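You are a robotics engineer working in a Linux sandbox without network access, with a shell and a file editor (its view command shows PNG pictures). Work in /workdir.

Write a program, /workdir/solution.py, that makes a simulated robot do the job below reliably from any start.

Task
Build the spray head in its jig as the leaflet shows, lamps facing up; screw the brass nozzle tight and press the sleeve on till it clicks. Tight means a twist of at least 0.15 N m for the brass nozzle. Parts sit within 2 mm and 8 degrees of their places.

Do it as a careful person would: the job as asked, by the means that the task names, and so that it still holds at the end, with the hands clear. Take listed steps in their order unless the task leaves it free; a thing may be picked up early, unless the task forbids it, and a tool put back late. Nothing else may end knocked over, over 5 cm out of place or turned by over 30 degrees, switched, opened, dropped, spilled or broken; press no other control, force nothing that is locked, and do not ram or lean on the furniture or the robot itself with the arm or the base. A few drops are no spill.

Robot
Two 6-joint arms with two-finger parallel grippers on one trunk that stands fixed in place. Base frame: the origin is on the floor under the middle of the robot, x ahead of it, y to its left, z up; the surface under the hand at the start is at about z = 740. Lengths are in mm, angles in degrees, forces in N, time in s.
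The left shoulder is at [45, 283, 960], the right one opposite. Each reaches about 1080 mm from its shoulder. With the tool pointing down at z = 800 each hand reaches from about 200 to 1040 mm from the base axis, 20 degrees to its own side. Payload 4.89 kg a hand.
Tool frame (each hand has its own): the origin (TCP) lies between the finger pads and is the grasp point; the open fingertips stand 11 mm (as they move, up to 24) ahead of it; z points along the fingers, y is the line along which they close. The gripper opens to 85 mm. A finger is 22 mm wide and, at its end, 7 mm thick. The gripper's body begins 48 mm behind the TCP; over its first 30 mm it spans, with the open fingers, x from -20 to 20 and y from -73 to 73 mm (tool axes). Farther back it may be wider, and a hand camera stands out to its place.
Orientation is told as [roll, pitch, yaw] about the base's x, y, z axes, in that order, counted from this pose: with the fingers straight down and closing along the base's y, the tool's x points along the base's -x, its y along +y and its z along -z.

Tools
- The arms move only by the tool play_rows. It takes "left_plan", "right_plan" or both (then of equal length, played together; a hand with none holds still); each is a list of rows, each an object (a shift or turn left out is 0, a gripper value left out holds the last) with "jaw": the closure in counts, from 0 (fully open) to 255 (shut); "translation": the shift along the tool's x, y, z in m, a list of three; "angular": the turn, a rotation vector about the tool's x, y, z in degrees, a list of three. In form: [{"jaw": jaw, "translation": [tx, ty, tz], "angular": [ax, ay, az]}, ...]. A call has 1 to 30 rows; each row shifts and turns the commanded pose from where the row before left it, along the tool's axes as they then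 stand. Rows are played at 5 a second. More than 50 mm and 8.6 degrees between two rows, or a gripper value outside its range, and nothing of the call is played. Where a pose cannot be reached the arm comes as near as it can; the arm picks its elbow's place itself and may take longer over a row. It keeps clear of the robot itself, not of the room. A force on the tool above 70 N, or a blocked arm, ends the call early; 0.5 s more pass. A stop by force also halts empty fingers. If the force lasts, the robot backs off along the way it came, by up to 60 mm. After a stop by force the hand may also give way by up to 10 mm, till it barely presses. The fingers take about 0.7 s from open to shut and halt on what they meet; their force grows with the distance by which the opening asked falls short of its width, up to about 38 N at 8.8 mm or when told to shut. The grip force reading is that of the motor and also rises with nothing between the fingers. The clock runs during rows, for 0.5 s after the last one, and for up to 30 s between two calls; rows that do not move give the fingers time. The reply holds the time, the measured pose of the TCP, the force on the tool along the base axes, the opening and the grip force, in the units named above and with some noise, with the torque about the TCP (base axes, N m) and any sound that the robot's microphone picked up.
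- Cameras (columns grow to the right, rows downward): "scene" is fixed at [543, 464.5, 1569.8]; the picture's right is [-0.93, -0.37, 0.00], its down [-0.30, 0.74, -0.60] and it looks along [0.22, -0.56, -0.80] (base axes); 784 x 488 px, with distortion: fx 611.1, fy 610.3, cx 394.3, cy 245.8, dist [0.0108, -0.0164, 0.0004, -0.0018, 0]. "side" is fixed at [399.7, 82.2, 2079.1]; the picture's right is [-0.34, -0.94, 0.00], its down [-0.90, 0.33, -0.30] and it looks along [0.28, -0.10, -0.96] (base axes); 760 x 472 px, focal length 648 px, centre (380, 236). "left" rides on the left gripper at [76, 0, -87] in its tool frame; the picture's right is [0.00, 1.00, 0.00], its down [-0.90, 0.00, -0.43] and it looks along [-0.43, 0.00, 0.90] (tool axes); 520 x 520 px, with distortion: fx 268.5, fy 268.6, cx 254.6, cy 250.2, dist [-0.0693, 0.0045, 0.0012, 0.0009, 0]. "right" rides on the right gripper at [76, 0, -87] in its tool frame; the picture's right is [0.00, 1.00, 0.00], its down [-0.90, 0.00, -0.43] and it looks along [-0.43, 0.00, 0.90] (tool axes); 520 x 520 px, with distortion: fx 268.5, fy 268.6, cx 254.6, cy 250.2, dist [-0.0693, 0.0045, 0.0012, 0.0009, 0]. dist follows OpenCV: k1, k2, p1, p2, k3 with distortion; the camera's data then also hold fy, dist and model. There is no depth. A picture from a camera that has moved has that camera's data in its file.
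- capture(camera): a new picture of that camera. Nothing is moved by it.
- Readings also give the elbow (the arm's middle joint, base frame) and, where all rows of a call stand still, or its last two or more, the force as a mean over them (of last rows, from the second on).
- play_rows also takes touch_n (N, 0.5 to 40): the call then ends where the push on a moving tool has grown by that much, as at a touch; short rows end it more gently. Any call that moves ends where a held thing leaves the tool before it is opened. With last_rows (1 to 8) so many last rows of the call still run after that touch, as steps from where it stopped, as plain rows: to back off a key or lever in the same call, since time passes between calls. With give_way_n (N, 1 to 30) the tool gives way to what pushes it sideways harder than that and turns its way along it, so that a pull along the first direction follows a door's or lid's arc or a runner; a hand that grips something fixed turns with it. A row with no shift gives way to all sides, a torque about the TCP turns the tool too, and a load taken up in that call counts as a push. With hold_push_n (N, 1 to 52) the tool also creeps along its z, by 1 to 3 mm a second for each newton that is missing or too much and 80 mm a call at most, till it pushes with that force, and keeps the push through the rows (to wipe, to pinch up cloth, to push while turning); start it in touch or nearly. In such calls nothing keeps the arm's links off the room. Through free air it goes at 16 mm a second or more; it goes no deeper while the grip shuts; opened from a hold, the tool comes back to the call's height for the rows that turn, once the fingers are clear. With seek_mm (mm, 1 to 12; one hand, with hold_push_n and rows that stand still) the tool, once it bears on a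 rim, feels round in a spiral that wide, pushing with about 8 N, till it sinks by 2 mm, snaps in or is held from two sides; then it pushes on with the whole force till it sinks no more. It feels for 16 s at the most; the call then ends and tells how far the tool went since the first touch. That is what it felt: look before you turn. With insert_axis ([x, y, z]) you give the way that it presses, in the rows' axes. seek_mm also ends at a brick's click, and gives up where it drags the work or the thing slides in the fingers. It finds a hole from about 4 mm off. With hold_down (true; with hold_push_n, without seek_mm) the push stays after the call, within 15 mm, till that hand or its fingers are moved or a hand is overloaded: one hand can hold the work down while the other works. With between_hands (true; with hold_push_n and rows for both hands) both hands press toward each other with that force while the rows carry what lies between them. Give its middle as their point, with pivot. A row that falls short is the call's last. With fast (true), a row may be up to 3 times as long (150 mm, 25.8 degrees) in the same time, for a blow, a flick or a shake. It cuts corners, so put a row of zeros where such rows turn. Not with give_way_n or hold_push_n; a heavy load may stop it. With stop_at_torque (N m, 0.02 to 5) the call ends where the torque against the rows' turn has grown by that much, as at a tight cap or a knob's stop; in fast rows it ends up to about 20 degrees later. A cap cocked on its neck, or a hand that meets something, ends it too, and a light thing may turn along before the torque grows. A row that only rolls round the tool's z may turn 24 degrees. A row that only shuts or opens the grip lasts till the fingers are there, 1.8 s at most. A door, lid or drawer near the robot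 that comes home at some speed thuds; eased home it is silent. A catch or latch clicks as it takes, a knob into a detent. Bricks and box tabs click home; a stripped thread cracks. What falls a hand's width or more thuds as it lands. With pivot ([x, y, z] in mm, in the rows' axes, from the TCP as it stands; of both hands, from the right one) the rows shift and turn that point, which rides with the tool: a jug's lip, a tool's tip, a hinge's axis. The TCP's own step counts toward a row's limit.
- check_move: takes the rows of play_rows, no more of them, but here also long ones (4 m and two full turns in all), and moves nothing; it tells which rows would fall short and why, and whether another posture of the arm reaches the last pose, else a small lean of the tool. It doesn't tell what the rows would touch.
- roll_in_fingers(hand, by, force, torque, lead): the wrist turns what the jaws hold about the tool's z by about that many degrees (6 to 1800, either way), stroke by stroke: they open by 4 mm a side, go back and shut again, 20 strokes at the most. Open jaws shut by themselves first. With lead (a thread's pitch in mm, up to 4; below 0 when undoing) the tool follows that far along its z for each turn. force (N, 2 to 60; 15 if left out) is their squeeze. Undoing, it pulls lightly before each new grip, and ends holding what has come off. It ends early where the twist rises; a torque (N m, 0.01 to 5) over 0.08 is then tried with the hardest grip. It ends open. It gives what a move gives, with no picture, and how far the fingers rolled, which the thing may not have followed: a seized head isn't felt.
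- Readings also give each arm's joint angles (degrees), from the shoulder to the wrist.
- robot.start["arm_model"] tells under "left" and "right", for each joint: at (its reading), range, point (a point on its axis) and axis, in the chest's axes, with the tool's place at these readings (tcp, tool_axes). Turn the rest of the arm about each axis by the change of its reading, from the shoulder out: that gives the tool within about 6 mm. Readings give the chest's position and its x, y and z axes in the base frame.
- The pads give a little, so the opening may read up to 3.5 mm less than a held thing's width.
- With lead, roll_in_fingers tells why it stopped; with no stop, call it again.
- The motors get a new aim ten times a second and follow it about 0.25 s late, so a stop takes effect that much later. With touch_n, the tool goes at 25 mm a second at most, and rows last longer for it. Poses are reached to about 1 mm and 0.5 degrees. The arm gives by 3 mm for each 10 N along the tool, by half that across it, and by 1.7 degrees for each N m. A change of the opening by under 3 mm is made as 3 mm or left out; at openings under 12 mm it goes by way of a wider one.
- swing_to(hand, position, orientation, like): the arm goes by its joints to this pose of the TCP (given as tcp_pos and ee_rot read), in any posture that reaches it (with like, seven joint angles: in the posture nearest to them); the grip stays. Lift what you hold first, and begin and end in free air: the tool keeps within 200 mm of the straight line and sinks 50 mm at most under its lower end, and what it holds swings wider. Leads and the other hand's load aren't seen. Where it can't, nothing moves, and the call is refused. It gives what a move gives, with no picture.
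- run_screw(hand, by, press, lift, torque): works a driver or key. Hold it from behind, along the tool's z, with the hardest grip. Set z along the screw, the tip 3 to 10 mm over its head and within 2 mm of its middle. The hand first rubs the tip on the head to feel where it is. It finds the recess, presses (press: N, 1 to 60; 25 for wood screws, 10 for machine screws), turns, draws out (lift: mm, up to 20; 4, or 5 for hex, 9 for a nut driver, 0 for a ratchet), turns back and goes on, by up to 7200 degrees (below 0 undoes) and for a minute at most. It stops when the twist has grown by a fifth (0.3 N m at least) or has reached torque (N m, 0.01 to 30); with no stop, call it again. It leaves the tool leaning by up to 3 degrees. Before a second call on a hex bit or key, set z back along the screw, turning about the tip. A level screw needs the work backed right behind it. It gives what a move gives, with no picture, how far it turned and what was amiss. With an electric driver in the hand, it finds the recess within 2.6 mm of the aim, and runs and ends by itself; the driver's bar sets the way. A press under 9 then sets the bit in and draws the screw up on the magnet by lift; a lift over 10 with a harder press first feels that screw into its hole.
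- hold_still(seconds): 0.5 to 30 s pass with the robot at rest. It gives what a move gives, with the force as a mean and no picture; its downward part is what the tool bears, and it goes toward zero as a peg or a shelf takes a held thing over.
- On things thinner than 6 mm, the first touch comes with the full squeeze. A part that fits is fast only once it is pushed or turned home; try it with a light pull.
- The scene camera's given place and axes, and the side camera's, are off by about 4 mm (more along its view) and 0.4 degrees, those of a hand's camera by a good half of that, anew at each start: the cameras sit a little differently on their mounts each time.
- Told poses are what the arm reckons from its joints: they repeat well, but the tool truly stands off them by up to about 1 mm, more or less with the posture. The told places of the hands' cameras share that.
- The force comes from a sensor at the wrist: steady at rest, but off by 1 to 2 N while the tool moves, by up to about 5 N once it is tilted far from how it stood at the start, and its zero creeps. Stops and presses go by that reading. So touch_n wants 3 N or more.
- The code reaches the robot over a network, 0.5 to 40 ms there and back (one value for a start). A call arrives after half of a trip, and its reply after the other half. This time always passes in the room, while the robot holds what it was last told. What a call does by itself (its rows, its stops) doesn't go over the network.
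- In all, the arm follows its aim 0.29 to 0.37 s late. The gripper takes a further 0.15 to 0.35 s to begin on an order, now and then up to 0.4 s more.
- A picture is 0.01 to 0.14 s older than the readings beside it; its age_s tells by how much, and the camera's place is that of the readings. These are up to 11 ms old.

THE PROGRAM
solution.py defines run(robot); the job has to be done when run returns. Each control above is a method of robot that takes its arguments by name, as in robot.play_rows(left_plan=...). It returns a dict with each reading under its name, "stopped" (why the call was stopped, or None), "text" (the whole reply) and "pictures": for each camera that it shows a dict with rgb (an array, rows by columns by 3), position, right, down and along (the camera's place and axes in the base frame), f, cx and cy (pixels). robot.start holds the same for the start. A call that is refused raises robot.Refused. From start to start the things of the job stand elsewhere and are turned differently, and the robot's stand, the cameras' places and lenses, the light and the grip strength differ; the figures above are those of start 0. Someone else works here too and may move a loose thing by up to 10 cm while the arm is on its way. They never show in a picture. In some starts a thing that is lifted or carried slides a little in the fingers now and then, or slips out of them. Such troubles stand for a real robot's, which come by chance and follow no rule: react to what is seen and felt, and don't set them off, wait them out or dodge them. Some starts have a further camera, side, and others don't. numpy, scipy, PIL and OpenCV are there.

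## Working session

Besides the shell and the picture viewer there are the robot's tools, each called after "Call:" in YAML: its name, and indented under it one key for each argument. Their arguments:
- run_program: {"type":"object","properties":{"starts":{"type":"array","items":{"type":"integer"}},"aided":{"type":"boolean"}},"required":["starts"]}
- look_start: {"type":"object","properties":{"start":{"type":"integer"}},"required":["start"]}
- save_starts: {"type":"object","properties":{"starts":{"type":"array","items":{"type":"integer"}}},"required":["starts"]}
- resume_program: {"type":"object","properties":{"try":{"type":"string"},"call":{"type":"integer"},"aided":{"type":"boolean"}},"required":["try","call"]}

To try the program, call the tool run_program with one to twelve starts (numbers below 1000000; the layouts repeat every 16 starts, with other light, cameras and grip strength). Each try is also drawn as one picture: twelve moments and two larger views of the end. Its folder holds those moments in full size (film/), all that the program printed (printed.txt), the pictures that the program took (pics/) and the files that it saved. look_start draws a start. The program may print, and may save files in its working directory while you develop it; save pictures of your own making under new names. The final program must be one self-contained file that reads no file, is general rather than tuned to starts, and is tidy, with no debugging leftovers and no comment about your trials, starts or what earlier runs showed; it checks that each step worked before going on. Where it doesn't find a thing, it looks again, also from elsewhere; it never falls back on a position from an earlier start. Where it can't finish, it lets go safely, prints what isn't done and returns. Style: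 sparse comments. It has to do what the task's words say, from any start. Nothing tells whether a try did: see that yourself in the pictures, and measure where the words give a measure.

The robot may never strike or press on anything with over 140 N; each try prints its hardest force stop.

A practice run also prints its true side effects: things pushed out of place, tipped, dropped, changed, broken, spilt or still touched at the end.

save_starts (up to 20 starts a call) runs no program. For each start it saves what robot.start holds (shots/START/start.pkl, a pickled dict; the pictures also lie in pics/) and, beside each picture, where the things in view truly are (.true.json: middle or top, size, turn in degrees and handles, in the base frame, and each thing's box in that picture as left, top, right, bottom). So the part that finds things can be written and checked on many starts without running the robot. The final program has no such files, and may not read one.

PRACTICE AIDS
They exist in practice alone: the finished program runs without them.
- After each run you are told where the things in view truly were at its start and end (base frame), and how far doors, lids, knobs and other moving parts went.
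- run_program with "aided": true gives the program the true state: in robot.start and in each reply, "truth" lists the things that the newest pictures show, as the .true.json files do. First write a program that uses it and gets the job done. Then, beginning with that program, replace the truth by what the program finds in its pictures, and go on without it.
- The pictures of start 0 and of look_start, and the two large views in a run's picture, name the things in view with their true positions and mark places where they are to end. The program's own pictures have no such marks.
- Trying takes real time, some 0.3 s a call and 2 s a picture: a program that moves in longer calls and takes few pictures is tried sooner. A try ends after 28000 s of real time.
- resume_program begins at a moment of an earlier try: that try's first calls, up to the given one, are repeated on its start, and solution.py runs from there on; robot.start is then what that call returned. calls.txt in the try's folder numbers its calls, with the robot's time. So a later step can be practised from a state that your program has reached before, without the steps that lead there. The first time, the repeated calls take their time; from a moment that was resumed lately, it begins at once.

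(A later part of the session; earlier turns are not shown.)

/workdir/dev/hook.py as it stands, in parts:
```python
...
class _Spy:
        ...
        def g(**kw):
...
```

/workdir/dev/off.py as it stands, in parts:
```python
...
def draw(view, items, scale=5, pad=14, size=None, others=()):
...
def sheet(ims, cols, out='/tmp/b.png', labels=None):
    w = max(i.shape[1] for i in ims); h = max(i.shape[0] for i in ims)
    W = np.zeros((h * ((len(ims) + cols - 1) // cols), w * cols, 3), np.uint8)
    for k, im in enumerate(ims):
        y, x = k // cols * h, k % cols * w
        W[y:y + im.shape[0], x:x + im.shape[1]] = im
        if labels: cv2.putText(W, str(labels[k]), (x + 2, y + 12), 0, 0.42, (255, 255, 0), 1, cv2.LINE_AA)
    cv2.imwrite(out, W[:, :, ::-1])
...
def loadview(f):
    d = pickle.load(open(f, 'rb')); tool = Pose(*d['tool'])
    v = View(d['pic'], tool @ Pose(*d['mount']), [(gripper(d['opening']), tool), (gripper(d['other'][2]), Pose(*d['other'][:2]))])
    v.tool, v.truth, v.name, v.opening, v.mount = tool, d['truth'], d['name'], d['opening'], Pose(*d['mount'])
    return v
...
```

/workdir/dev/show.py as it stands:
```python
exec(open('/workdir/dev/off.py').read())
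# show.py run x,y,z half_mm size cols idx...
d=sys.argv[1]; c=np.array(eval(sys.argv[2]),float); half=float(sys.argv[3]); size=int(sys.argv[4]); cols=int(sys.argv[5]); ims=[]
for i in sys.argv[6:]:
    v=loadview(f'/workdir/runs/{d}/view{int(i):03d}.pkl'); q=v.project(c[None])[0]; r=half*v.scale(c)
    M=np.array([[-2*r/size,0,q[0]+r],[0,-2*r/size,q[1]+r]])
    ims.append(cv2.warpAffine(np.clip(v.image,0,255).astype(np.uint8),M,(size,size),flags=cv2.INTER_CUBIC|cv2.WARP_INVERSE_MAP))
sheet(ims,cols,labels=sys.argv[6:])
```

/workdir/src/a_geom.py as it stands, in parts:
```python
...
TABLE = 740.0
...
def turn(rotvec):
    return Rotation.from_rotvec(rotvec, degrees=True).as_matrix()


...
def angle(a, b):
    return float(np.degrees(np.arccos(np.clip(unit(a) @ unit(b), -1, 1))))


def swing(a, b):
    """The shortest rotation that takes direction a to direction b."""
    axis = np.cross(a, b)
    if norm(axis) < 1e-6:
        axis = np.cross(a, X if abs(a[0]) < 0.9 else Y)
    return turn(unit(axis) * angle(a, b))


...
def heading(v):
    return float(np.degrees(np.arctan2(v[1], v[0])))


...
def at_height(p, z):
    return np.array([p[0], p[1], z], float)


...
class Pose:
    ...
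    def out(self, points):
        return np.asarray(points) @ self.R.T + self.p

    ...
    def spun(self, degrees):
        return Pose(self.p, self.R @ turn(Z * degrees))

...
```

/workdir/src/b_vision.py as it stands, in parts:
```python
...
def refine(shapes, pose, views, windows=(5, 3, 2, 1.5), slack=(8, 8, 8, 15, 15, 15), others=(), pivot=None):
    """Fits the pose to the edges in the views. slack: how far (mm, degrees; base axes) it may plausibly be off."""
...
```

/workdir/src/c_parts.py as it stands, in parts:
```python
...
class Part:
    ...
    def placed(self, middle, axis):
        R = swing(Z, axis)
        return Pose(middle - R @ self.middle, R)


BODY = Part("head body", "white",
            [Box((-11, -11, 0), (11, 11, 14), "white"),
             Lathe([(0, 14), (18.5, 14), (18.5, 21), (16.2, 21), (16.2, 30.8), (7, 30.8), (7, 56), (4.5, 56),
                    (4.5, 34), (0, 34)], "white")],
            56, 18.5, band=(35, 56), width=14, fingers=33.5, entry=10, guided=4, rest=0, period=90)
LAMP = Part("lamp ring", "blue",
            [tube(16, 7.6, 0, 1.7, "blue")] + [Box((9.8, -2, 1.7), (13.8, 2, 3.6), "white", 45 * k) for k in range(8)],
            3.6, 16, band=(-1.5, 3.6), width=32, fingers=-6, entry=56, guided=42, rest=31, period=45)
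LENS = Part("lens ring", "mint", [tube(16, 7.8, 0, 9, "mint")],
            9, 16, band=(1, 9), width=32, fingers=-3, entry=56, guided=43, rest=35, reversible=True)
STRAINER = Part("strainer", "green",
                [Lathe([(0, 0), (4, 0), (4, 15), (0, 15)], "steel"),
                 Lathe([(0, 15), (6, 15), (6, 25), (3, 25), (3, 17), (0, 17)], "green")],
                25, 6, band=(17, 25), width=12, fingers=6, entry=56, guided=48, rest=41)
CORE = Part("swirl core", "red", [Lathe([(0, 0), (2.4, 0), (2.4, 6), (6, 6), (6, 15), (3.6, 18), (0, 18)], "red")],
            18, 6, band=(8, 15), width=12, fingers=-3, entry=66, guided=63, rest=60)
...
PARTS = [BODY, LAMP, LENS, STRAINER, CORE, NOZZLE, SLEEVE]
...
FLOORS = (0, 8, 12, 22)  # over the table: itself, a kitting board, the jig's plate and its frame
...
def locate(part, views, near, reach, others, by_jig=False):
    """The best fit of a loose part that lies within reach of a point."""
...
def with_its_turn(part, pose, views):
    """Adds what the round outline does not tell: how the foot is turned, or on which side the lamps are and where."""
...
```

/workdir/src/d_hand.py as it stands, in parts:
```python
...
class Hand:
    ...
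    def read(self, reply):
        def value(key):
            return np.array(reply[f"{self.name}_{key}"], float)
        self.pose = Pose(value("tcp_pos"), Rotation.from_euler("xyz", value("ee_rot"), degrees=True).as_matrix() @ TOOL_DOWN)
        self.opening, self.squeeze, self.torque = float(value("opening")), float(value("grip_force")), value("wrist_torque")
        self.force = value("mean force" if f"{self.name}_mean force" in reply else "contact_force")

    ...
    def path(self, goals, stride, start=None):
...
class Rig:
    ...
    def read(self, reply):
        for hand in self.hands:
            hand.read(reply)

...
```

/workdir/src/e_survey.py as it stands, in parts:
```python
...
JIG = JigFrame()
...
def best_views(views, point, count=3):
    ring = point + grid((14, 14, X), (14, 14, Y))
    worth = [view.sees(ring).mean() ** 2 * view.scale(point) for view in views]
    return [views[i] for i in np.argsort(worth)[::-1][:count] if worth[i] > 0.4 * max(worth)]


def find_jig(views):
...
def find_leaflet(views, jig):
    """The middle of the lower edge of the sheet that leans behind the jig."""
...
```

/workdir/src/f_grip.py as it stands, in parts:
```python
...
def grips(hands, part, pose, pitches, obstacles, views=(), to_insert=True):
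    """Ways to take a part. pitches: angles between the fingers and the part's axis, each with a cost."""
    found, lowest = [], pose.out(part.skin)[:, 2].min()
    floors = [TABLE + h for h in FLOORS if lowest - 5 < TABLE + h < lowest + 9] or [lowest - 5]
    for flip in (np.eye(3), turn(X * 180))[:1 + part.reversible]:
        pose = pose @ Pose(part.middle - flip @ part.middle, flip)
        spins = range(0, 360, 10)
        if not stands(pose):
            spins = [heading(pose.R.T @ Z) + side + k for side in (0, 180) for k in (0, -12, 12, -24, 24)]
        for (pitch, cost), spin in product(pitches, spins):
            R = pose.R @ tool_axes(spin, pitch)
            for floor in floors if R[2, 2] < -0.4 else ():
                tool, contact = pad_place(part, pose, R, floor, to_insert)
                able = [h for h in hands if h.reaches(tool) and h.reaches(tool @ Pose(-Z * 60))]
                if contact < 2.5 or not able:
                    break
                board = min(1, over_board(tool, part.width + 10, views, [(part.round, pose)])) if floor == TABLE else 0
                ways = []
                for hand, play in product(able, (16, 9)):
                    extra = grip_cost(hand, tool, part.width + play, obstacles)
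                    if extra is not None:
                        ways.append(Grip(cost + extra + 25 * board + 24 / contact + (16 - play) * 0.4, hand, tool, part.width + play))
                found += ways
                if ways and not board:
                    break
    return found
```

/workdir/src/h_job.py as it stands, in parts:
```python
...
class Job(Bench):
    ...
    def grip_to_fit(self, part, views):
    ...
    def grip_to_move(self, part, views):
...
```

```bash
        self.travel(hand, tips_at(part.length + 25), opening)
        self.register(hand, part)
        hand.move(tips_at(part.length + 25), tips_at(height), stride=4, touch_n=5)
        return hand, hand.pose.p[2] - tips_at(0).p[2]

    def tighten(self):
        hand, tips = self.come_down_on(NOZZLE, 38, 18)
        try:
            if tips > 22:
                raise Trouble("the fingers did not get round the brass nozzle")
            for _ in range(5):
                reply = hand.call("roll_in_fingers", by=1500, force=15, torque=NOZZLE_TWIST, lead=NOZZLE_LEAD)
                tight = "torque asked for" in (reply["stopped"] or "") + reply["text"]
                if tight:
                    break
        finally:
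            hand.move(hand.aim.moved(Z * 55), stride=15)
        del self.built[NOZZLE]
        self.loose[NOZZLE] = rested = Pose(self.built[BODY].p + Z * NOZZLE.rest)
        try:
            self.face_work(hand, NOZZLE.entry)
            fit, _ = self.on_work(hand, NOZZLE)
        finally:
            self.built[NOZZLE] = self.loose.pop(NOZZLE)
        if not (tight and fit and fit.pose.p[2] - self.jig.p[2] < NOZZLE_HOME + 2):
            raise Trouble("the brass nozzle is not screwed down tight")
        self.built[NOZZLE] = Pose(self.built[BODY].p + Z * NOZZLE_HOME)

    def press(self):
        hand, tips = self.come_down_on(SLEEVE, 31, SLEEVE.length - 4)
        clicked = False
        for push in (32, 42, 50) if abs(tips - SLEEVE.length) < 4 else ():
            clicked = clicked or bool(hand.wait(10, hold_push_n=push).get("heard"))
        hand.move(hand.aim.moved(Z * 60), stride=15)
        if not clicked:
            raise Trouble("the head sleeve did not click")

    # ------------------------------------------------------------ keeping going

    def free_hands(self):
        """Notes where a part has fallen, and lays down one that is still held."""
        for hand in self.hands:
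            if hand.lost_its_part():
                part, inside = hand.held
                fell = (hand.pose @ inside).out(part.middle)
                self.loose[part], hand.held = part.placed(at_height(fell, TABLE + part.radius), X), None
                if norm((fell - self.jig.p)[:2]) < 25:
                    self.unchecked = part
                hand.move(hand.aim.moved(Z * 40), stride=15)
        for hand in self.hands:
            if hand.held:
                self.set_down(hand)

    def persist(self, step, tries=7):
        for _ in range(tries):
            try:
                self.free_hands()
                step()
                return True
            except (Trouble, self.rig.robot.Refused) as trouble:
                print(f"Trying again: {trouble}.")
                note("TROUBLE", trouble)
        return False

    def leave(self):
        self.persist(lambda: None, 3)
        for hand in self.hands:
            if hand.held:
                self.persist(partial(self.let_go, hand), 1)
        if self.jig:
            for hand in sorted(self.hands, key=lambda h: -norm((h.pose.p - self.jig.p)[:2])):
                self.persist(partial(self.park, hand), 2)


def run(robot):
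    job = Job(robot)
    steps = [(f"fit the {part.name}", partial(job.fit, part)) for part in PARTS]
    steps.insert(PARTS.index(NOZZLE) + 1, ("screw the brass nozzle tight", job.tighten))
    steps.append(("press the head sleeve on", job.press))
    while steps and job.persist(steps[0][1]):
        steps.pop(0)
    job.leave()
    print("Not done: " + "; ".join(name for name, _ in steps) + "." if steps else "The spray head is built.")
E
python3 - <<'E'
def sub(f, a, b):
    s=open(f).read(); assert s.count(a)==1,(f,a,s.count(a)); open(f,'w').write(s.replace(a,b))
sub('/workdir/src/a_geom.py','from functools import lru_cache','from functools import lru_cache, partial')
f='/workdir/src/f_grip.py'
sub(f,'''    slim = [0, 1, 4, 6]
    return gaps[slim].min(), np.delete(np.minimum(gaps, above), slim).min()''','''    return gaps[SLIM].min(), np.delete(np.minimum(gaps, above), SLIM).min()''')
sub(f,'''Grip = namedtuple''','''SLIM = [0, 1, 4, 6]  # which of the hand's shapes are the fingers' ends
Grip = namedtuple''')
s=open('/workdir/dev/hook.py').read()
s=s.replace("_run = run\n",'''def _err(part, pose):
    t = _truth.get(part.name); m = pose.out(part.middle)
    return 'at %s ax %s' % (np.round(m), np.round(pose.axis, 2)) + (' err %s' % np.round(m - t['centre'], 1) if t else '')
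_run = run
''')
open('/workdir/dev/hook.py','w').write(s)
open('/workdir/dev/off.py','a').write("def _err(*a): return ''\n")
E
grep -n "roll_in\|hold_push" runs/008_start0/trace.txt runs/009_start0/trace.txt | cut -c1-600; dev/build.sh dev
```

```text
runs/008_start0/trace.txt:12:11 t307.7 roll_in_fingers {'hand': 'left', 'by': 360, 'force': 15, 'torque': 0.25, 'lead': 1.5} l n0 [832.2, -6.9, 840.1] [-0.3, 0.2, -20.1] F[-0.3, -0.2, 0.6] T[0.05, -0.01, -0.01] o34.7 g0.0 EXTRA {'fingers rolled': 360.0, 'strokes': 4}
runs/008_start0/trace.txt:15:13 t337.3 roll_in_fingers {'hand': 'left', 'by': 360, 'force': 15, 'torque': 0.25, 'lead': 1.5} l n0 [832.6, -6.2, 838.5] [-0.4, 0.1, -20.3] F[-0.5, -0.2, 0.5] T[0.05, -0.06, 0.02] o34.7 g0.0 EXTRA {'fingers rolled': 360.0, 'strokes': 4}
runs/008_start0/trace.txt:18:15 t366.0 roll_in_fingers {'hand': 'left', 'by': 360, 'force': 15, 'torque': 0.25, 'lead': 1.5} l n0 [833.4, -6.2, 837.1] [-0.9, 1.0, -20.4] F[-0.4, -0.3, 0.2] T[0.06, -0.05, 0.0] o34.7 g0.0 EXTRA {'fingers rolled': 360.0, 'strokes': 4}
runs/008_start0/trace.txt:21:17 t379.6 roll_in_fingers {'hand': 'left', 'by': 360, 'force': 15, 'torque': 0.25, 'lead': 1.5} l n0 [833.4, -6.3, 837.3] [-0.8, 0.5, -50.2] F[-0.4, -0.7, 1.2] T[0.11, -0.05, 0.01] o34.3 g0.1 STOP the twist at the wrist rose to the torque asked for EXTRA {'fingers rolled': 15.0, 'strokes': 2}
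runs/009_start0/trace.txt:4:4 t336.4 roll_in_fingers {'hand': 'left', 'by': 1800, 'force': 15, 'torque': 0.25, 'lead': 1.5} l n0 [832.4, -6.7, 838.3] [0.3, 0.7, -170.2] F[-0.7, -0.6, 0.5] T[0.13, -0.09, 0.0] o34.7 g0.0 EXTRA {'fingers rolled': 1050.0, 'strokes': 7}
runs/009_start0/trace.txt:61:44 t409.6 play_rows {'hold_push_n': 10} l n8 [831.7, -6.9, 850.7] [0.0, -0.2, -20.1] F[-1.6, 0.5, 9.7] T[0.02, -0.06, 0.01] o27.9 g0.0
runs/009_start0/trace.txt:64:46 t411.9 play_rows {'hold_push_n': 20} l n8 [831.7, -6.8, 850.2] [0.0, -0.5, -20.1] F[-1.9, 0.5, 19.1] T[0.03, -0.01, 0.02] o28.6 g1.7
runs/009_start0/trace.txt:67:48 t414.9 play_rows {'hold_push_n': 30} l n8 [831.8, -6.8, 849.2] [-0.2, -0.5, -19.8] F[-2.7, 1.2, 29.3] T[0.18, 0.23, 0.05] o24.8 g3.4 EXTRA {'heard': 'snap'}
runs/009_start0/trace.txt:70:50 t417.2 play_rows {'hold_push_n': 40} l n8 [831.8, -7.2, 849.0] [0.1, -0.5, -20.1] F[-4.1, 2.0, 40.8] T[0.14, 0.35, 0.08] o25.2 g4.9
1512 solution.py
```

Call:
run_program:
  starts: [1,2,7,8]
  aided: true

```text
start 1: the program ran to its end; ended at 125 s after 66 calls; force stops 0; side effects: none; picture: runs/010_start1/film.png
truly, at the start (base frame, mm): head body middle [719.0, 101.0, 768.0], turned -167.0 degrees; lamp ring middle [783.0, 275.0, 760.0], turned -115.0 degrees; lens ring middle [881.0, 315.0, 756.0], turned -115.0 degrees; strainer middle [710.0, 289.0, 752.0], turned -88.0 degrees; swirl core middle [914.0, 127.0, 749.0], turned 108.0 degrees; brass nozzle middle [853.0, -160.0, 759.0], turned -82.0 degrees; head sleeve middle [682.0, 9.0, 759.0], turned 14.0 degrees; kitting board middle [832.0, 294.0, 752.0], turned -115.0 degrees
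truly, at the end (base frame, mm): head body middle [833.0, 95.0, 780.0], turned 180.0 degrees; lamp ring middle [783.0, 275.0, 760.0], turned -115.0 degrees; lens ring middle [881.0, 315.0, 756.0], turned -115.0 degrees; strainer middle [710.0, 289.0, 752.0], turned -88.0 degrees; swirl core middle [914.0, 127.0, 749.0], turned 108.0 degrees; brass nozzle middle [853.0, -160.0, 759.0], turned -82.0 degrees; head sleeve middle [682.0, 9.0, 759.0], turned 14.0 degrees; kitting board middle [832.0, 294.0, 752.0], turned -115.0 degrees
Trying again: the lamp ring cannot be gripped where it lies.
Trying again: the lamp ring cannot be gripped where it lies.
Trying again: the lamp ring cannot be gripped where it lies.
Trying again: the lamp ring cannot be gripped where it lies.
Trying again: the lamp ring cannot be gripped where it lies.
Trying again: the lamp ring cannot be gripped where it lies.
Trying again: the lamp ring cannot be gripped where it lies.
Not done: fit the lamp ring; fit the lens ring; fit the strainer; fit the swirl core; fit the brass nozzle; screw the brass nozzle tight; fit the head sleeve; press the head sleeve on.

start 2: the program ran to its end; ended at 126 s after 66 calls; force stops 0; side effects: none; picture: runs/010_start2/film.png
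truly, at the start (base frame, mm): head body middle [798.0, 128.0, 768.0], turned 174.0 degrees; lamp ring middle [618.0, 241.0, 760.0], turned -67.0 degrees; lens ring middle [654.0, 341.0, 756.0], turned -67.0 degrees; strainer middle [620.0, 379.0, 746.0], turned -149.0 degrees; swirl core middle [852.0, -61.0, 749.0], turned -27.0 degrees; brass nozzle middle [679.0, 6.0, 755.0], turned 137.0 degrees; head sleeve middle [585.0, 76.0, 759.0], turned 150.0 degrees; kitting board middle [680.0, -83.0, 747.0], turned -82.0 degrees; kitting board middle [637.0, 290.0, 752.0], turned -67.0 degrees
truly, at the end (base frame, mm): head body middle [733.0, 95.0, 780.0], turned 180.0 degrees; lamp ring middle [618.0, 241.0, 760.0], turned -67.0 degrees; lens ring middle [654.0, 341.0, 756.0], turned -67.0 degrees; strainer middle [620.0, 379.0, 746.0], turned -149.0 degrees; swirl core middle [852.0, -61.0, 749.0], turned -27.0 degrees; brass nozzle middle [679.0, 6.0, 755.0], turned 137.0 degrees; head sleeve middle [585.0, 76.0, 759.0], turned 150.0 degrees; kitting board middle [637.0, 290.0, 752.0], turned -67.0 degrees; kitting board middle [680.0, -83.0, 747.0], turned -82.0 degrees
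Trying again: the lamp ring cannot be gripped where it lies.
Trying again: the lamp ring cannot be gripped where it lies.
Trying again: the lamp ring cannot be gripped where it lies.
Trying again: the lamp ring cannot be gripped where it lies.
Trying again: the lamp ring cannot be gripped where it lies.
Trying again: the lamp ring cannot be gripped where it lies.
Trying again: the lamp ring cannot be gripped where it lies.
Not done: fit the lamp ring; fit the lens ring; fit the strainer; fit the swirl core; fit the brass nozzle; screw the brass nozzle tight; fit the head sleeve; press the head sleeve on.

start 7: the program ran to its end; ended at 114 s after 58 calls; force stops 0; side effects: none; picture: runs/010_start7/film.png
truly, at the start (base frame, mm): head body middle [698.0, 435.0, 768.0], turned -137.0 degrees; lamp ring middle [611.0, 195.0, 760.0], turned -77.0 degrees; lens ring middle [664.0, 287.0, 756.0], turned -77.0 degrees; strainer middle [601.0, -43.0, 752.0], turned -26.0 degrees; swirl core middle [823.0, 293.0, 749.0], turned 133.0 degrees; brass nozzle middle [627.0, 96.0, 751.0], turned 86.0 degrees; head sleeve middle [611.0, -180.0, 759.0], turned 50.0 degrees; kitting board middle [733.0, -80.0, 747.0], turned -90.0 degrees; kitting board middle [638.0, 240.0, 752.0], turned -77.0 degrees; leaflet middle [961.0, 9.0, 873.0], turned -85.0 degrees
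truly, at the end (base frame, mm): head body middle [733.0, 95.0, 780.0], turned 179.0 degrees; lamp ring middle [611.0, 195.0, 760.0], turned -77.0 degrees; lens ring middle [664.0, 287.0, 756.0], turned -77.0 degrees; strainer middle [601.0, -43.0, 752.0], turned -26.0 degrees; swirl core middle [823.0, 293.0, 749.0], turned 133.0 degrees; brass nozzle middle [627.0, 96.0, 751.0], turned 86.0 degrees; head sleeve middle [611.0, -180.0, 759.0], turned 50.0 degrees; kitting board middle [638.0, 240.0, 752.0], turned -77.0 degrees
Trying again: the lamp ring cannot be gripped where it lies.
Trying again: the lamp ring cannot be gripped where it lies.
Trying again: the lamp ring cannot be gripped where it lies.
Trying again: the lamp ring cannot be gripped where it lies.
Trying again: the lamp ring cannot be gripped where it lies.
Trying again: the lamp ring cannot be gripped where it lies.
Trying again: the lamp ring cannot be gripped where it lies.
Not done: fit the lamp ring; fit the lens ring; fit the strainer; fit the swirl core; fit the brass nozzle; screw the brass nozzle tight; fit the head sleeve; press the head sleeve on.

start 8: the program ran to its end; ended at 115 s after 58 calls; force stops 0; side effects: none; picture: runs/010_start8/film.png
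truly, at the start (base frame, mm): head body middle [733.0, 82.0, 768.0], turned 179.0 degrees; lamp ring middle [726.0, 235.0, 760.0], turned -106.0 degrees; lens ring middle [817.0, 289.0, 756.0], turned -106.0 degrees; strainer middle [963.0, -172.0, 752.0], turned -74.0 degrees; swirl core middle [775.0, -165.0, 757.0], turned -44.0 degrees; brass nozzle middle [705.0, -86.0, 751.0], turned -119.0 degrees; head sleeve middle [944.0, 44.0, 759.0], turned 13.0 degrees; kitting board middle [771.0, 261.0, 752.0], turned -106.0 degrees; kitting board middle [824.0, -149.0, 747.0], turned -95.0 degrees
truly, at the end (base frame, mm): head body middle [833.0, 45.0, 780.0], turned -180.0 degrees; lamp ring middle [726.0, 235.0, 760.0], turned -106.0 degrees; lens ring middle [817.0, 289.0, 756.0], turned -106.0 degrees; strainer middle [963.0, -172.0, 752.0], turned -74.0 degrees; swirl core middle [775.0, -165.0, 757.0], turned -44.0 degrees; brass nozzle middle [705.0, -86.0, 751.0], turned -119.0 degrees; head sleeve middle [944.0, 44.0, 759.0], turned 13.0 degrees; kitting board middle [771.0, 261.0, 752.0], turned -106.0 degrees
Trying again: the lamp ring cannot be gripped where it lies.
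Trying again: the lamp ring cannot be gripped where it lies.
Trying again: the lamp ring cannot be gripped where it lies.
Trying again: the lamp ring cannot be gripped where it lies.
Trying again: the lamp ring cannot be gripped where it lies.
Trying again: the lamp ring cannot be gripped where it lies.
Trying again: the lamp ring cannot be gripped where it lies.
Not done: fit the lamp ring; fit the lens ring; fit the strainer; fit the swirl core; fit the brass nozzle; screw the brass nozzle tight; fit the head sleeve; press the head sleeve on.
```

```bash
cd /workdir; python3 - <<'E'
def sub(f, a, b):
    s=open(f).read(); assert s.count(a)==1,(f,a,s.count(a)); open(f,'w').write(s.replace(a,b))
sub('/workdir/src/f_grip.py','''    floors = [TABLE + h for h in FLOORS if lowest - 5 < TABLE + h < lowest + 9] or [lowest - 5]
''','''    floors = [lowest - 5] * int(lowest > TABLE + 13) + [TABLE + h for h in FLOORS if lowest - 5 <= TABLE + h < lowest + 9]
''')
E
cat > dev/plan.py <<'E'
exec(open('/workdir/dev/off.py').read())
class FakeRobot:
    def __init__(s, n): s.start = pickle.load(open(f'/workdir/shots/{n}/start.pkl', 'rb'))
def offjob(n):
    job = Job(FakeRobot(n)); r = glob.glob(f'/workdir/runs/00[56]_start{n}')[0]
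    views = [loadview(f) for f in sorted(glob.glob(r + '/view*.pkl'))[:4]]; job.overview = views; job.truth = views[-1].truth
    c = f'/tmp/off{n}.pkl'
    if not os.path.exists(c):
        fit = find_jig(views); job.jig = Pose(at_height(fit.pose.p, 752), turn(Z * heading(fit.pose.R[:, 0]))); job.leaflet = find_leaflet(views, job.jig)
        for p in PARTS:
            t = job.truth[p.name]; m = np.array(t['centre'], float)
            f = job.locate(p, best_views(views, m), m, 8)
            job.loose[p] = p.placed(m, Z) if t['tilt'] < 5 and p in (BODY, LAMP, LENS, CORE, STRAINER) else p.placed(m, f.pose.axis)
        pickle.dump([(q.p, q.R) for q in [job.jig, job.leaflet] + [job.loose[p] for p in PARTS]], open(c, 'wb'))
    q = [Pose(*a) for a in pickle.load(open(c, 'rb'))]
    job.jig, job.leaflet = q[:2]; job.loose = dict(zip(PARTS, q[2:]))
    return job
def gs(g):
    if not g: return 'NONE'
    w = g.tool.p - 242 * g.tool.axis
    return '%s%.0f' % (g.hand.name[0], g.cost) + ('/t%.0f' % angle(g.tool.axis, -Z) if angle(g.tool.axis, -Z) > 6 else '') + ('/W(%.0f,%.0f)' % tuple(w[:2]) if w[0] > 850 and abs(w[1]) > 280 else '')
if __name__ == '__main__' and len(sys.argv) > 1:
  for n in map(int, sys.argv[1:]):
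    job = offjob(n); out = []; t0 = time.time()
    for p in PARTS:
        v = best_views(job.overview, job.loose[p].p); g = job.grip_to_fit(p, v); s = p.name[-4:] + ':' + gs(g)
        if not g or g.cost > 30: s += '(move ' + gs(job.grip_to_move(p, v)) + ')'
        out.append(s); del job.loose[p]; job.built[p] = Pose(job.jig.p + Z * p.rest)
    print(n, job.jig.p[:2].round(), ' '.join(out), '%.0fs' % (time.time() - t0), flush=True)
E
(OMP_NUM_THREADS=1 python3 dev/plan.py 0 1 2 3 4 5 6 7 > /tmp/p0.txt 2>&1 &  OMP_NUM_THREADS=1 python3 dev/plan.py 8 9 10 11 12 13 14 15 > /tmp/p1.txt 2>&1; wait); cat /tmp/p0.txt /tmp/p1.txt; grep "#" runs/010_start1/trace.txt | sed -n 9,30p | cut -c1-220
```

```text
0 [829.  -8.] body:r1 ring:l5 ring:l3 iner:l3 core:r10/t45 zzle:l3/t46 eeve:r1/t39 12s
1 [834.  95.] body:l2 ring:l5 ring:l3/W(881,315) iner:l3 core:l7/t12 zzle:r3/t46/W(880,-347) eeve:r3/t45 11s
2 [732.  94.] body:l2 ring:l5 ring:l3 iner:l11/t35 core:r4 zzle:r11/t48 eeve:l2/t46 12s
3 [821.  -7.] body:l1 ring:l5 ring:l3 iner:l3 core:NONE(move NONE) zzle:r4/t42 eeve:r2/t35 23s
4 [832.  43.] body:l7/t12 ring:l5 ring:l3 iner:l7/t12 core:r7/t12 zzle:r4/t47 eeve:r3/t45 14s
5 [730.  44.] body:l1 ring:l5 ring:l3 iner:l3 core:l3 zzle:r3/t46 eeve:r2/t44 13s
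6 [ 781. -106.] body:r2 ring:l5 ring:l3 iner:r3 core:r4 zzle:r5/t47 eeve:r20/t50 13s
7 [730.  94.] body:l3 ring:l5 ring:l3 iner:r3 core:l3 zzle:l20/t38 eeve:r2/t44 16s
numpy/_core/fromnumeric.py:3860: RuntimeWarning: Mean of empty slice.
  return _methods._mean(a, axis=axis, dtype=dtype,
numpy/_core/_methods.py:144: RuntimeWarning: invalid value encountered in scalar divide
  ret = ret.dtype.type(ret / rcount)
Traceback (most recent call last):
  File "/workdir/dev/plan.py", line 24, in <module>
    job = offjob(n); out = []; t0 = time.time()
  File "/workdir/dev/plan.py", line 12, in offjob
    f = job.locate(p, best_views(views, m), m, 8)
  File "/workdir/src/g_bench.py", line 94, in locate
    return locate(part, views, spot, reach, self.fixtures(), norm((spot - self.jig.p)[:2]) < 80)
  File "/workdir/src/c_parts.py", line 74, in locate
    gap = max(2.0, 0.8 * step * views[0].scale(near))
                                ~~~~~^^^
IndexError: list index out of range
   # inspect head body left 0.53 0.88 at [721. 101. 769.] ax [-0.01  0.    1.  ] err [1.7 0.2 0.9] -15.23
   # grip 2.68
   # pregrasp left 2.68 35 0.54 0.99 [-0.38  0.15  0.  ] at [720. 101. 769.] ax [-0.01  0.    1.  ] err [1.2 0.4 1.1]
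   # gripped 13.5 36.7 0.08
   #   sight 7 0.46 0.84 57 [ 0.68 -0.01 -0.44]
   #   sight 8 0.32 0.88 78 [-1.1   1.62  1.25]
   #   held 0.35 0.86 173 off [ 0.86  0.07 -1.94] [0.48 0.63 0.95] rel [-0.07  0.44 25.01] [ 0.01 -0.01]
   #   lowered 14 14.03 0.0 False
   #   sight 9 0.44 0.91 54 [ 0.06 -0.34 -0.22]
   #   sight 10 0.22 0.55 69 [0.18 3.71 3.98]
   #   held 0.29 0.72 168 off [ 1.41 -0.51 -4.42] [-1.54 -5.33 -7.02] rel [ 1.88 -0.21  9.61] [-0.09  0.03]
   #   lowered -1.5 4.33 1.9 True
   #   CAUGHT head body
   #   sight 11 0.51 1.0 39 [ 0.06  0.11 -0.39]
   #   sight 12 0.31 0.87 69 [-0.71 -0.81  0.79]
   #   held 0.22 0.55 174 off [ 0.64 -0.27  0.3 ] [ 0.61 -2.21 -3.47] rel [ 0.78 -0.12 10.63] [-0.04 -0.01]
   #   lowered -1.5 5.04 1.8 True
   #   CAUGHT head body
   #   sight 13 0.49 1.0 38 [ 0.17  0.27 -0.36]
   #   sight 14 0.21 0.56 66 [0.11 3.8  5.66]
   #   held 0.26 0.59 165 off [-1.    0.47 -1.23] [0.42 2.24 8.25] rel [-0.56  0.74 10.21] [ 0.03 -0.  ]
   #   lowered -1.5 1.67 1.7 True
```

```bash
cd /workdir; python3 dev/show.py 010_start1 "(833,95,765)" 45 330 4 7 8 10 14; for n in 2 7 8; do grep "#" runs/010_start$n/trace.txt | grep -v "search\|lamp\|grip " | head -24 | grep "sight\|lowered\|CAUGHT\|work\|held"| cut -c1-150; echo; done; python3 - <<'E'
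import pickle,glob
d=pickle.load(open(sorted(glob.glob('/workdir/runs/005_start3/view*.pkl'))[3],'rb'))['truth']
for k,v in d.items(): print(k,v['centre'],v.get('tilt'),v.get('yaw'),v.get('foot_top_z'))
E
```

```text
   #   sight 7 0.42 0.86 56 [ 0.72 -0.43 -0.89]
   #   sight 8 0.32 0.99 78 [-0.92 -1.8   2.05]
   #   held 0.38 0.94 177 off [-0.09  0.18 -1.4 ] [1.06 0.15 7.18] rel [-0.63  0.61 25.01] [ 0.01 -0.01]
   #   lowered 14 14.2 0.4 False
   #   sight 9 0.37 0.92 49 [ 0.48 -0.8  -1.22]
   #   sight 10 0.21 0.48 73 [1.13 2.93 1.11]
   #   held 0.41 0.92 174 off [ 0.06 -0.51 -1.2 ] [0.12 0.53 7.68] rel [ 0.61  0.77 13.  ] [ 0.01 -0.01]
   #   lowered -1.5 9.71 0.8 True
   #   CAUGHT head body
   #   sight 11 0.32 0.76 49 [ 0.35  0.13 -0.09]
   #   sight 12 0.33 0.83 78 [-1.03 -2.14  1.83]
   #   held 0.45 0.96 171 off [-0.3   0.32  1.14] [-0.27 -0.35 11.15] rel [ 0.03  0.19 16.54] [-0.01  0.  ]
   #   lowered -1.5 9.54 0.6 True
   #   CAUGHT head body
   #   sight 13 0.33 0.8 49 [ 0.01 -0.34 -0.25]
   #   sight 14 0.19 0.57 70 [1.72 2.72 4.83]
   #   held 0.33 0.79 194 off [ 0.55 -1.76 -5.19] [-3.88 -1.61  3.08] rel [ 0.32 -2.53 10.16] [-0.03  0.07]
   #   lowered -1.5 3.81 -0.2 True
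   #   sight 15 0.52 1.0 54 [-0.14 -0.04 -1.21]
   #   sight 16 0.43 0.89 47 [-0.51 -2.11  1.75]

   #   sight 7 0.43 0.89 56 [ 1.78  0.22 -0.95]
   #   sight 8 0.28 0.78 78 [-0.11  1.2   1.77]
   #   held 0.35 0.92 154 off [ 3.07 -0.04  1.77] [ 0.4  -0.38  1.15] rel [ 2.57 -0.66 28.29] [-0.01 -0.  ]
   #   lowered 14 14.08 0.0 False
   #   sight 9 0.43 0.86 51 [ 0.65 -0.31 -1.05]
   #   sight 10 0.18 0.58 69 [1.78 3.73 4.46]
   #   held 0.3 0.79 156 off [-0.66 -0.15 -3.48] [ 1.54 -0.72  0.27] rel [ 0.06  0.63 10.6 ] [-0.02 -0.03]
   #   lowered -1.5 -0.98 -0.3 False
   #   sight 11 0.51 1.0 48 [-0.16 -0.39 -1.76]
   #   sight 12 0.31 0.85 46 [ 0.88 -0.53  1.26]
   #   on work head body 0.41 0.95 273 [-0.27  0.32 -0.25] [-0. -0.] [752.0, 808.0] 0 179.0

   #   sight 7 0.38 0.91 56 [ 1.15 -0.81 -0.52]
   #   sight 8 0.31 0.83 78 [-1.83 -0.63  1.49]
   #   held 0.36 0.93 169 off [ 1.02  0.62 -2.19] [1.52 0.22 2.14] rel [-0.1   2.1  24.86] [ 0.   -0.03]
   #   lowered 14 13.67 0.4 False
   #   sight 9 0.4 0.89 47 [ 0.58 -0.41 -0.62]
   #   sight 10 0.23 0.71 70 [-0.87  2.22  3.88]
   #   held 0.34 0.81 171 off [-0.36 -0.67 -2.94] [ 0.08  2.74 -0.51] rel [-0.7  -0.22 10.73] [ 0.04 -0.  ]
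   #   lowered -1.5 -1.04 -0.3 False
   #   sight 11 0.51 0.98 48 [ 0.23  0.24 -0.95]
   #   sight 12 0.37 0.86 50 [-1.68 -2.05  1.15]
   #   on work head body 0.41 0.94 269 [ 0.09  0.43 -0.07] [-0.01 -0.01] [752.0, 808.0] 0 -180.0

head body [839.0, 128.0, 768.0] 0 63.0 [740.0, 796.0]
lamp ring [681.0, 158.0, 760.0] 0 -85.0 [758.0, 762.0]
lens ring [747.0, 242.0, 756.0] 0 -85.0 [752.0, 761.0]
strainer [676.0, 42.0, 752.0] 0 111.0 [740.0, 765.0]
swirl core [870.0, 6.0, 749.0] 0 -90.0 [740.0, 758.0]
brass nozzle [797.0, -304.0, 751.0] 90 -53.0 [740.0, 763.0]
head sleeve [626.0, -86.0, 763.0] 100 132.0 [740.0, 786.0]
kitting board [702.0, -149.0, 747.0] 0 -103.0 [740.0, 753.0]
leaflet [1048.0, -81.0, 873.0] 0 -90.0 [740.0, 1005.0]
```

View /tmp/b.png

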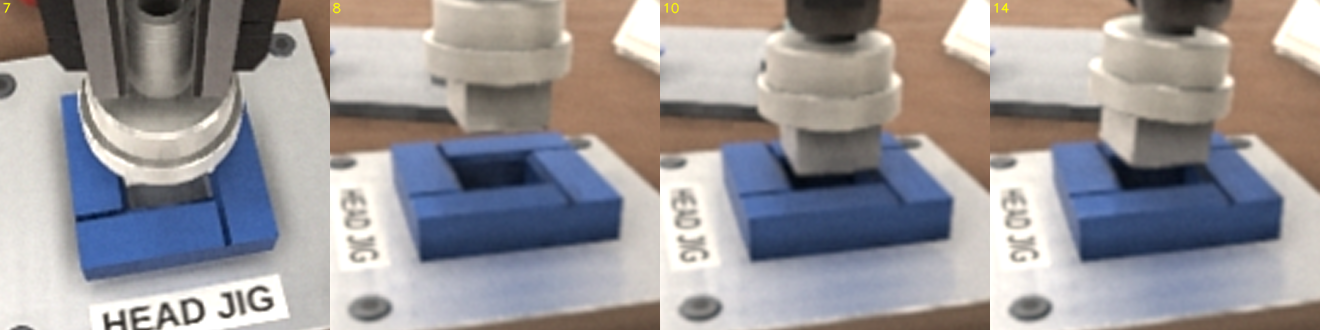

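```bash
cd /workdir; cat > /tmp/t2.py <<'E'
exec(open('/workdir/dev/off.py').read())
vs=[loadview(f) for f in sorted(glob.glob('/workdir/runs/005_start3/view*.pkl'))[:4]]
f=find_jig(vs); print(f.pose.p,f.score,f.share, heading(f.pose.R[:,0]))
ims=[draw(v,[([JIG],f.pose)],size=330,pad=50) for v in best_views(vs,f.pose.p,2)]
for r in ['010_start1','010_start2','010_start7','010_start8','007_start7']:
    vs=[loadview(f'/workdir/runs/{r}/view{i:03d}.pkl') for i in (4,5)]; t=vs[-1].truth['head body']
    pose=locate(BODY,vs,np.array(t['centre'],float),12,[]).pose
    pose=Pose(pose.p,swing(Z,pose.axis))
    sc=[]
    for yaw in range(0,90,6):
        ff=refine(BODY.shapes[:1],pose.spun(yaw),vs,(1.5,),(.2,.2,.2,.2,.2,3),[(BODY.round,pose)])
        sc.append((round(ff.score,2),round(heading(ff.pose.R[:,0])%90)))
    print(r,t['yaw']%90,round(heading(with_its_turn(BODY,pose,vs).R[:,0])%90),sorted(sc)[::-1][:5])
    if r=='010_start2': ims+=[draw(v,[(BODY.shapes,pose.spun(t['yaw']))],size=330) for v in vs]
sheet(ims,4)
E
python3 /tmp/t2.py
```

```text
[820.72  -6.67 752.89] 0.19242859935033368 0.3558282208588957 -0.00705571928454077
010_start1 13.0 12 [(0.57, 13), (0.53, 14), (0.5, 12), (0.3, 19), (0.23, 4)]
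010_start2 84.0 0 [(0.14, 84), (0.14, 1), (0.11, 78), (0.11, 19), (0.11, 4)]
010_start7 43.0 43 [(0.47, 44), (0.47, 43), (0.39, 42), (0.28, 48), (0.15, 35)]
010_start8 89.0 89 [(0.51, 90), (0.5, 88), (0.47, 2), (0.41, 85), (0.25, 8)]
007_start7 43.0 43 [(0.5, 42), (0.47, 44), (0.44, 42), (0.29, 48), (0.15, 32)]
```

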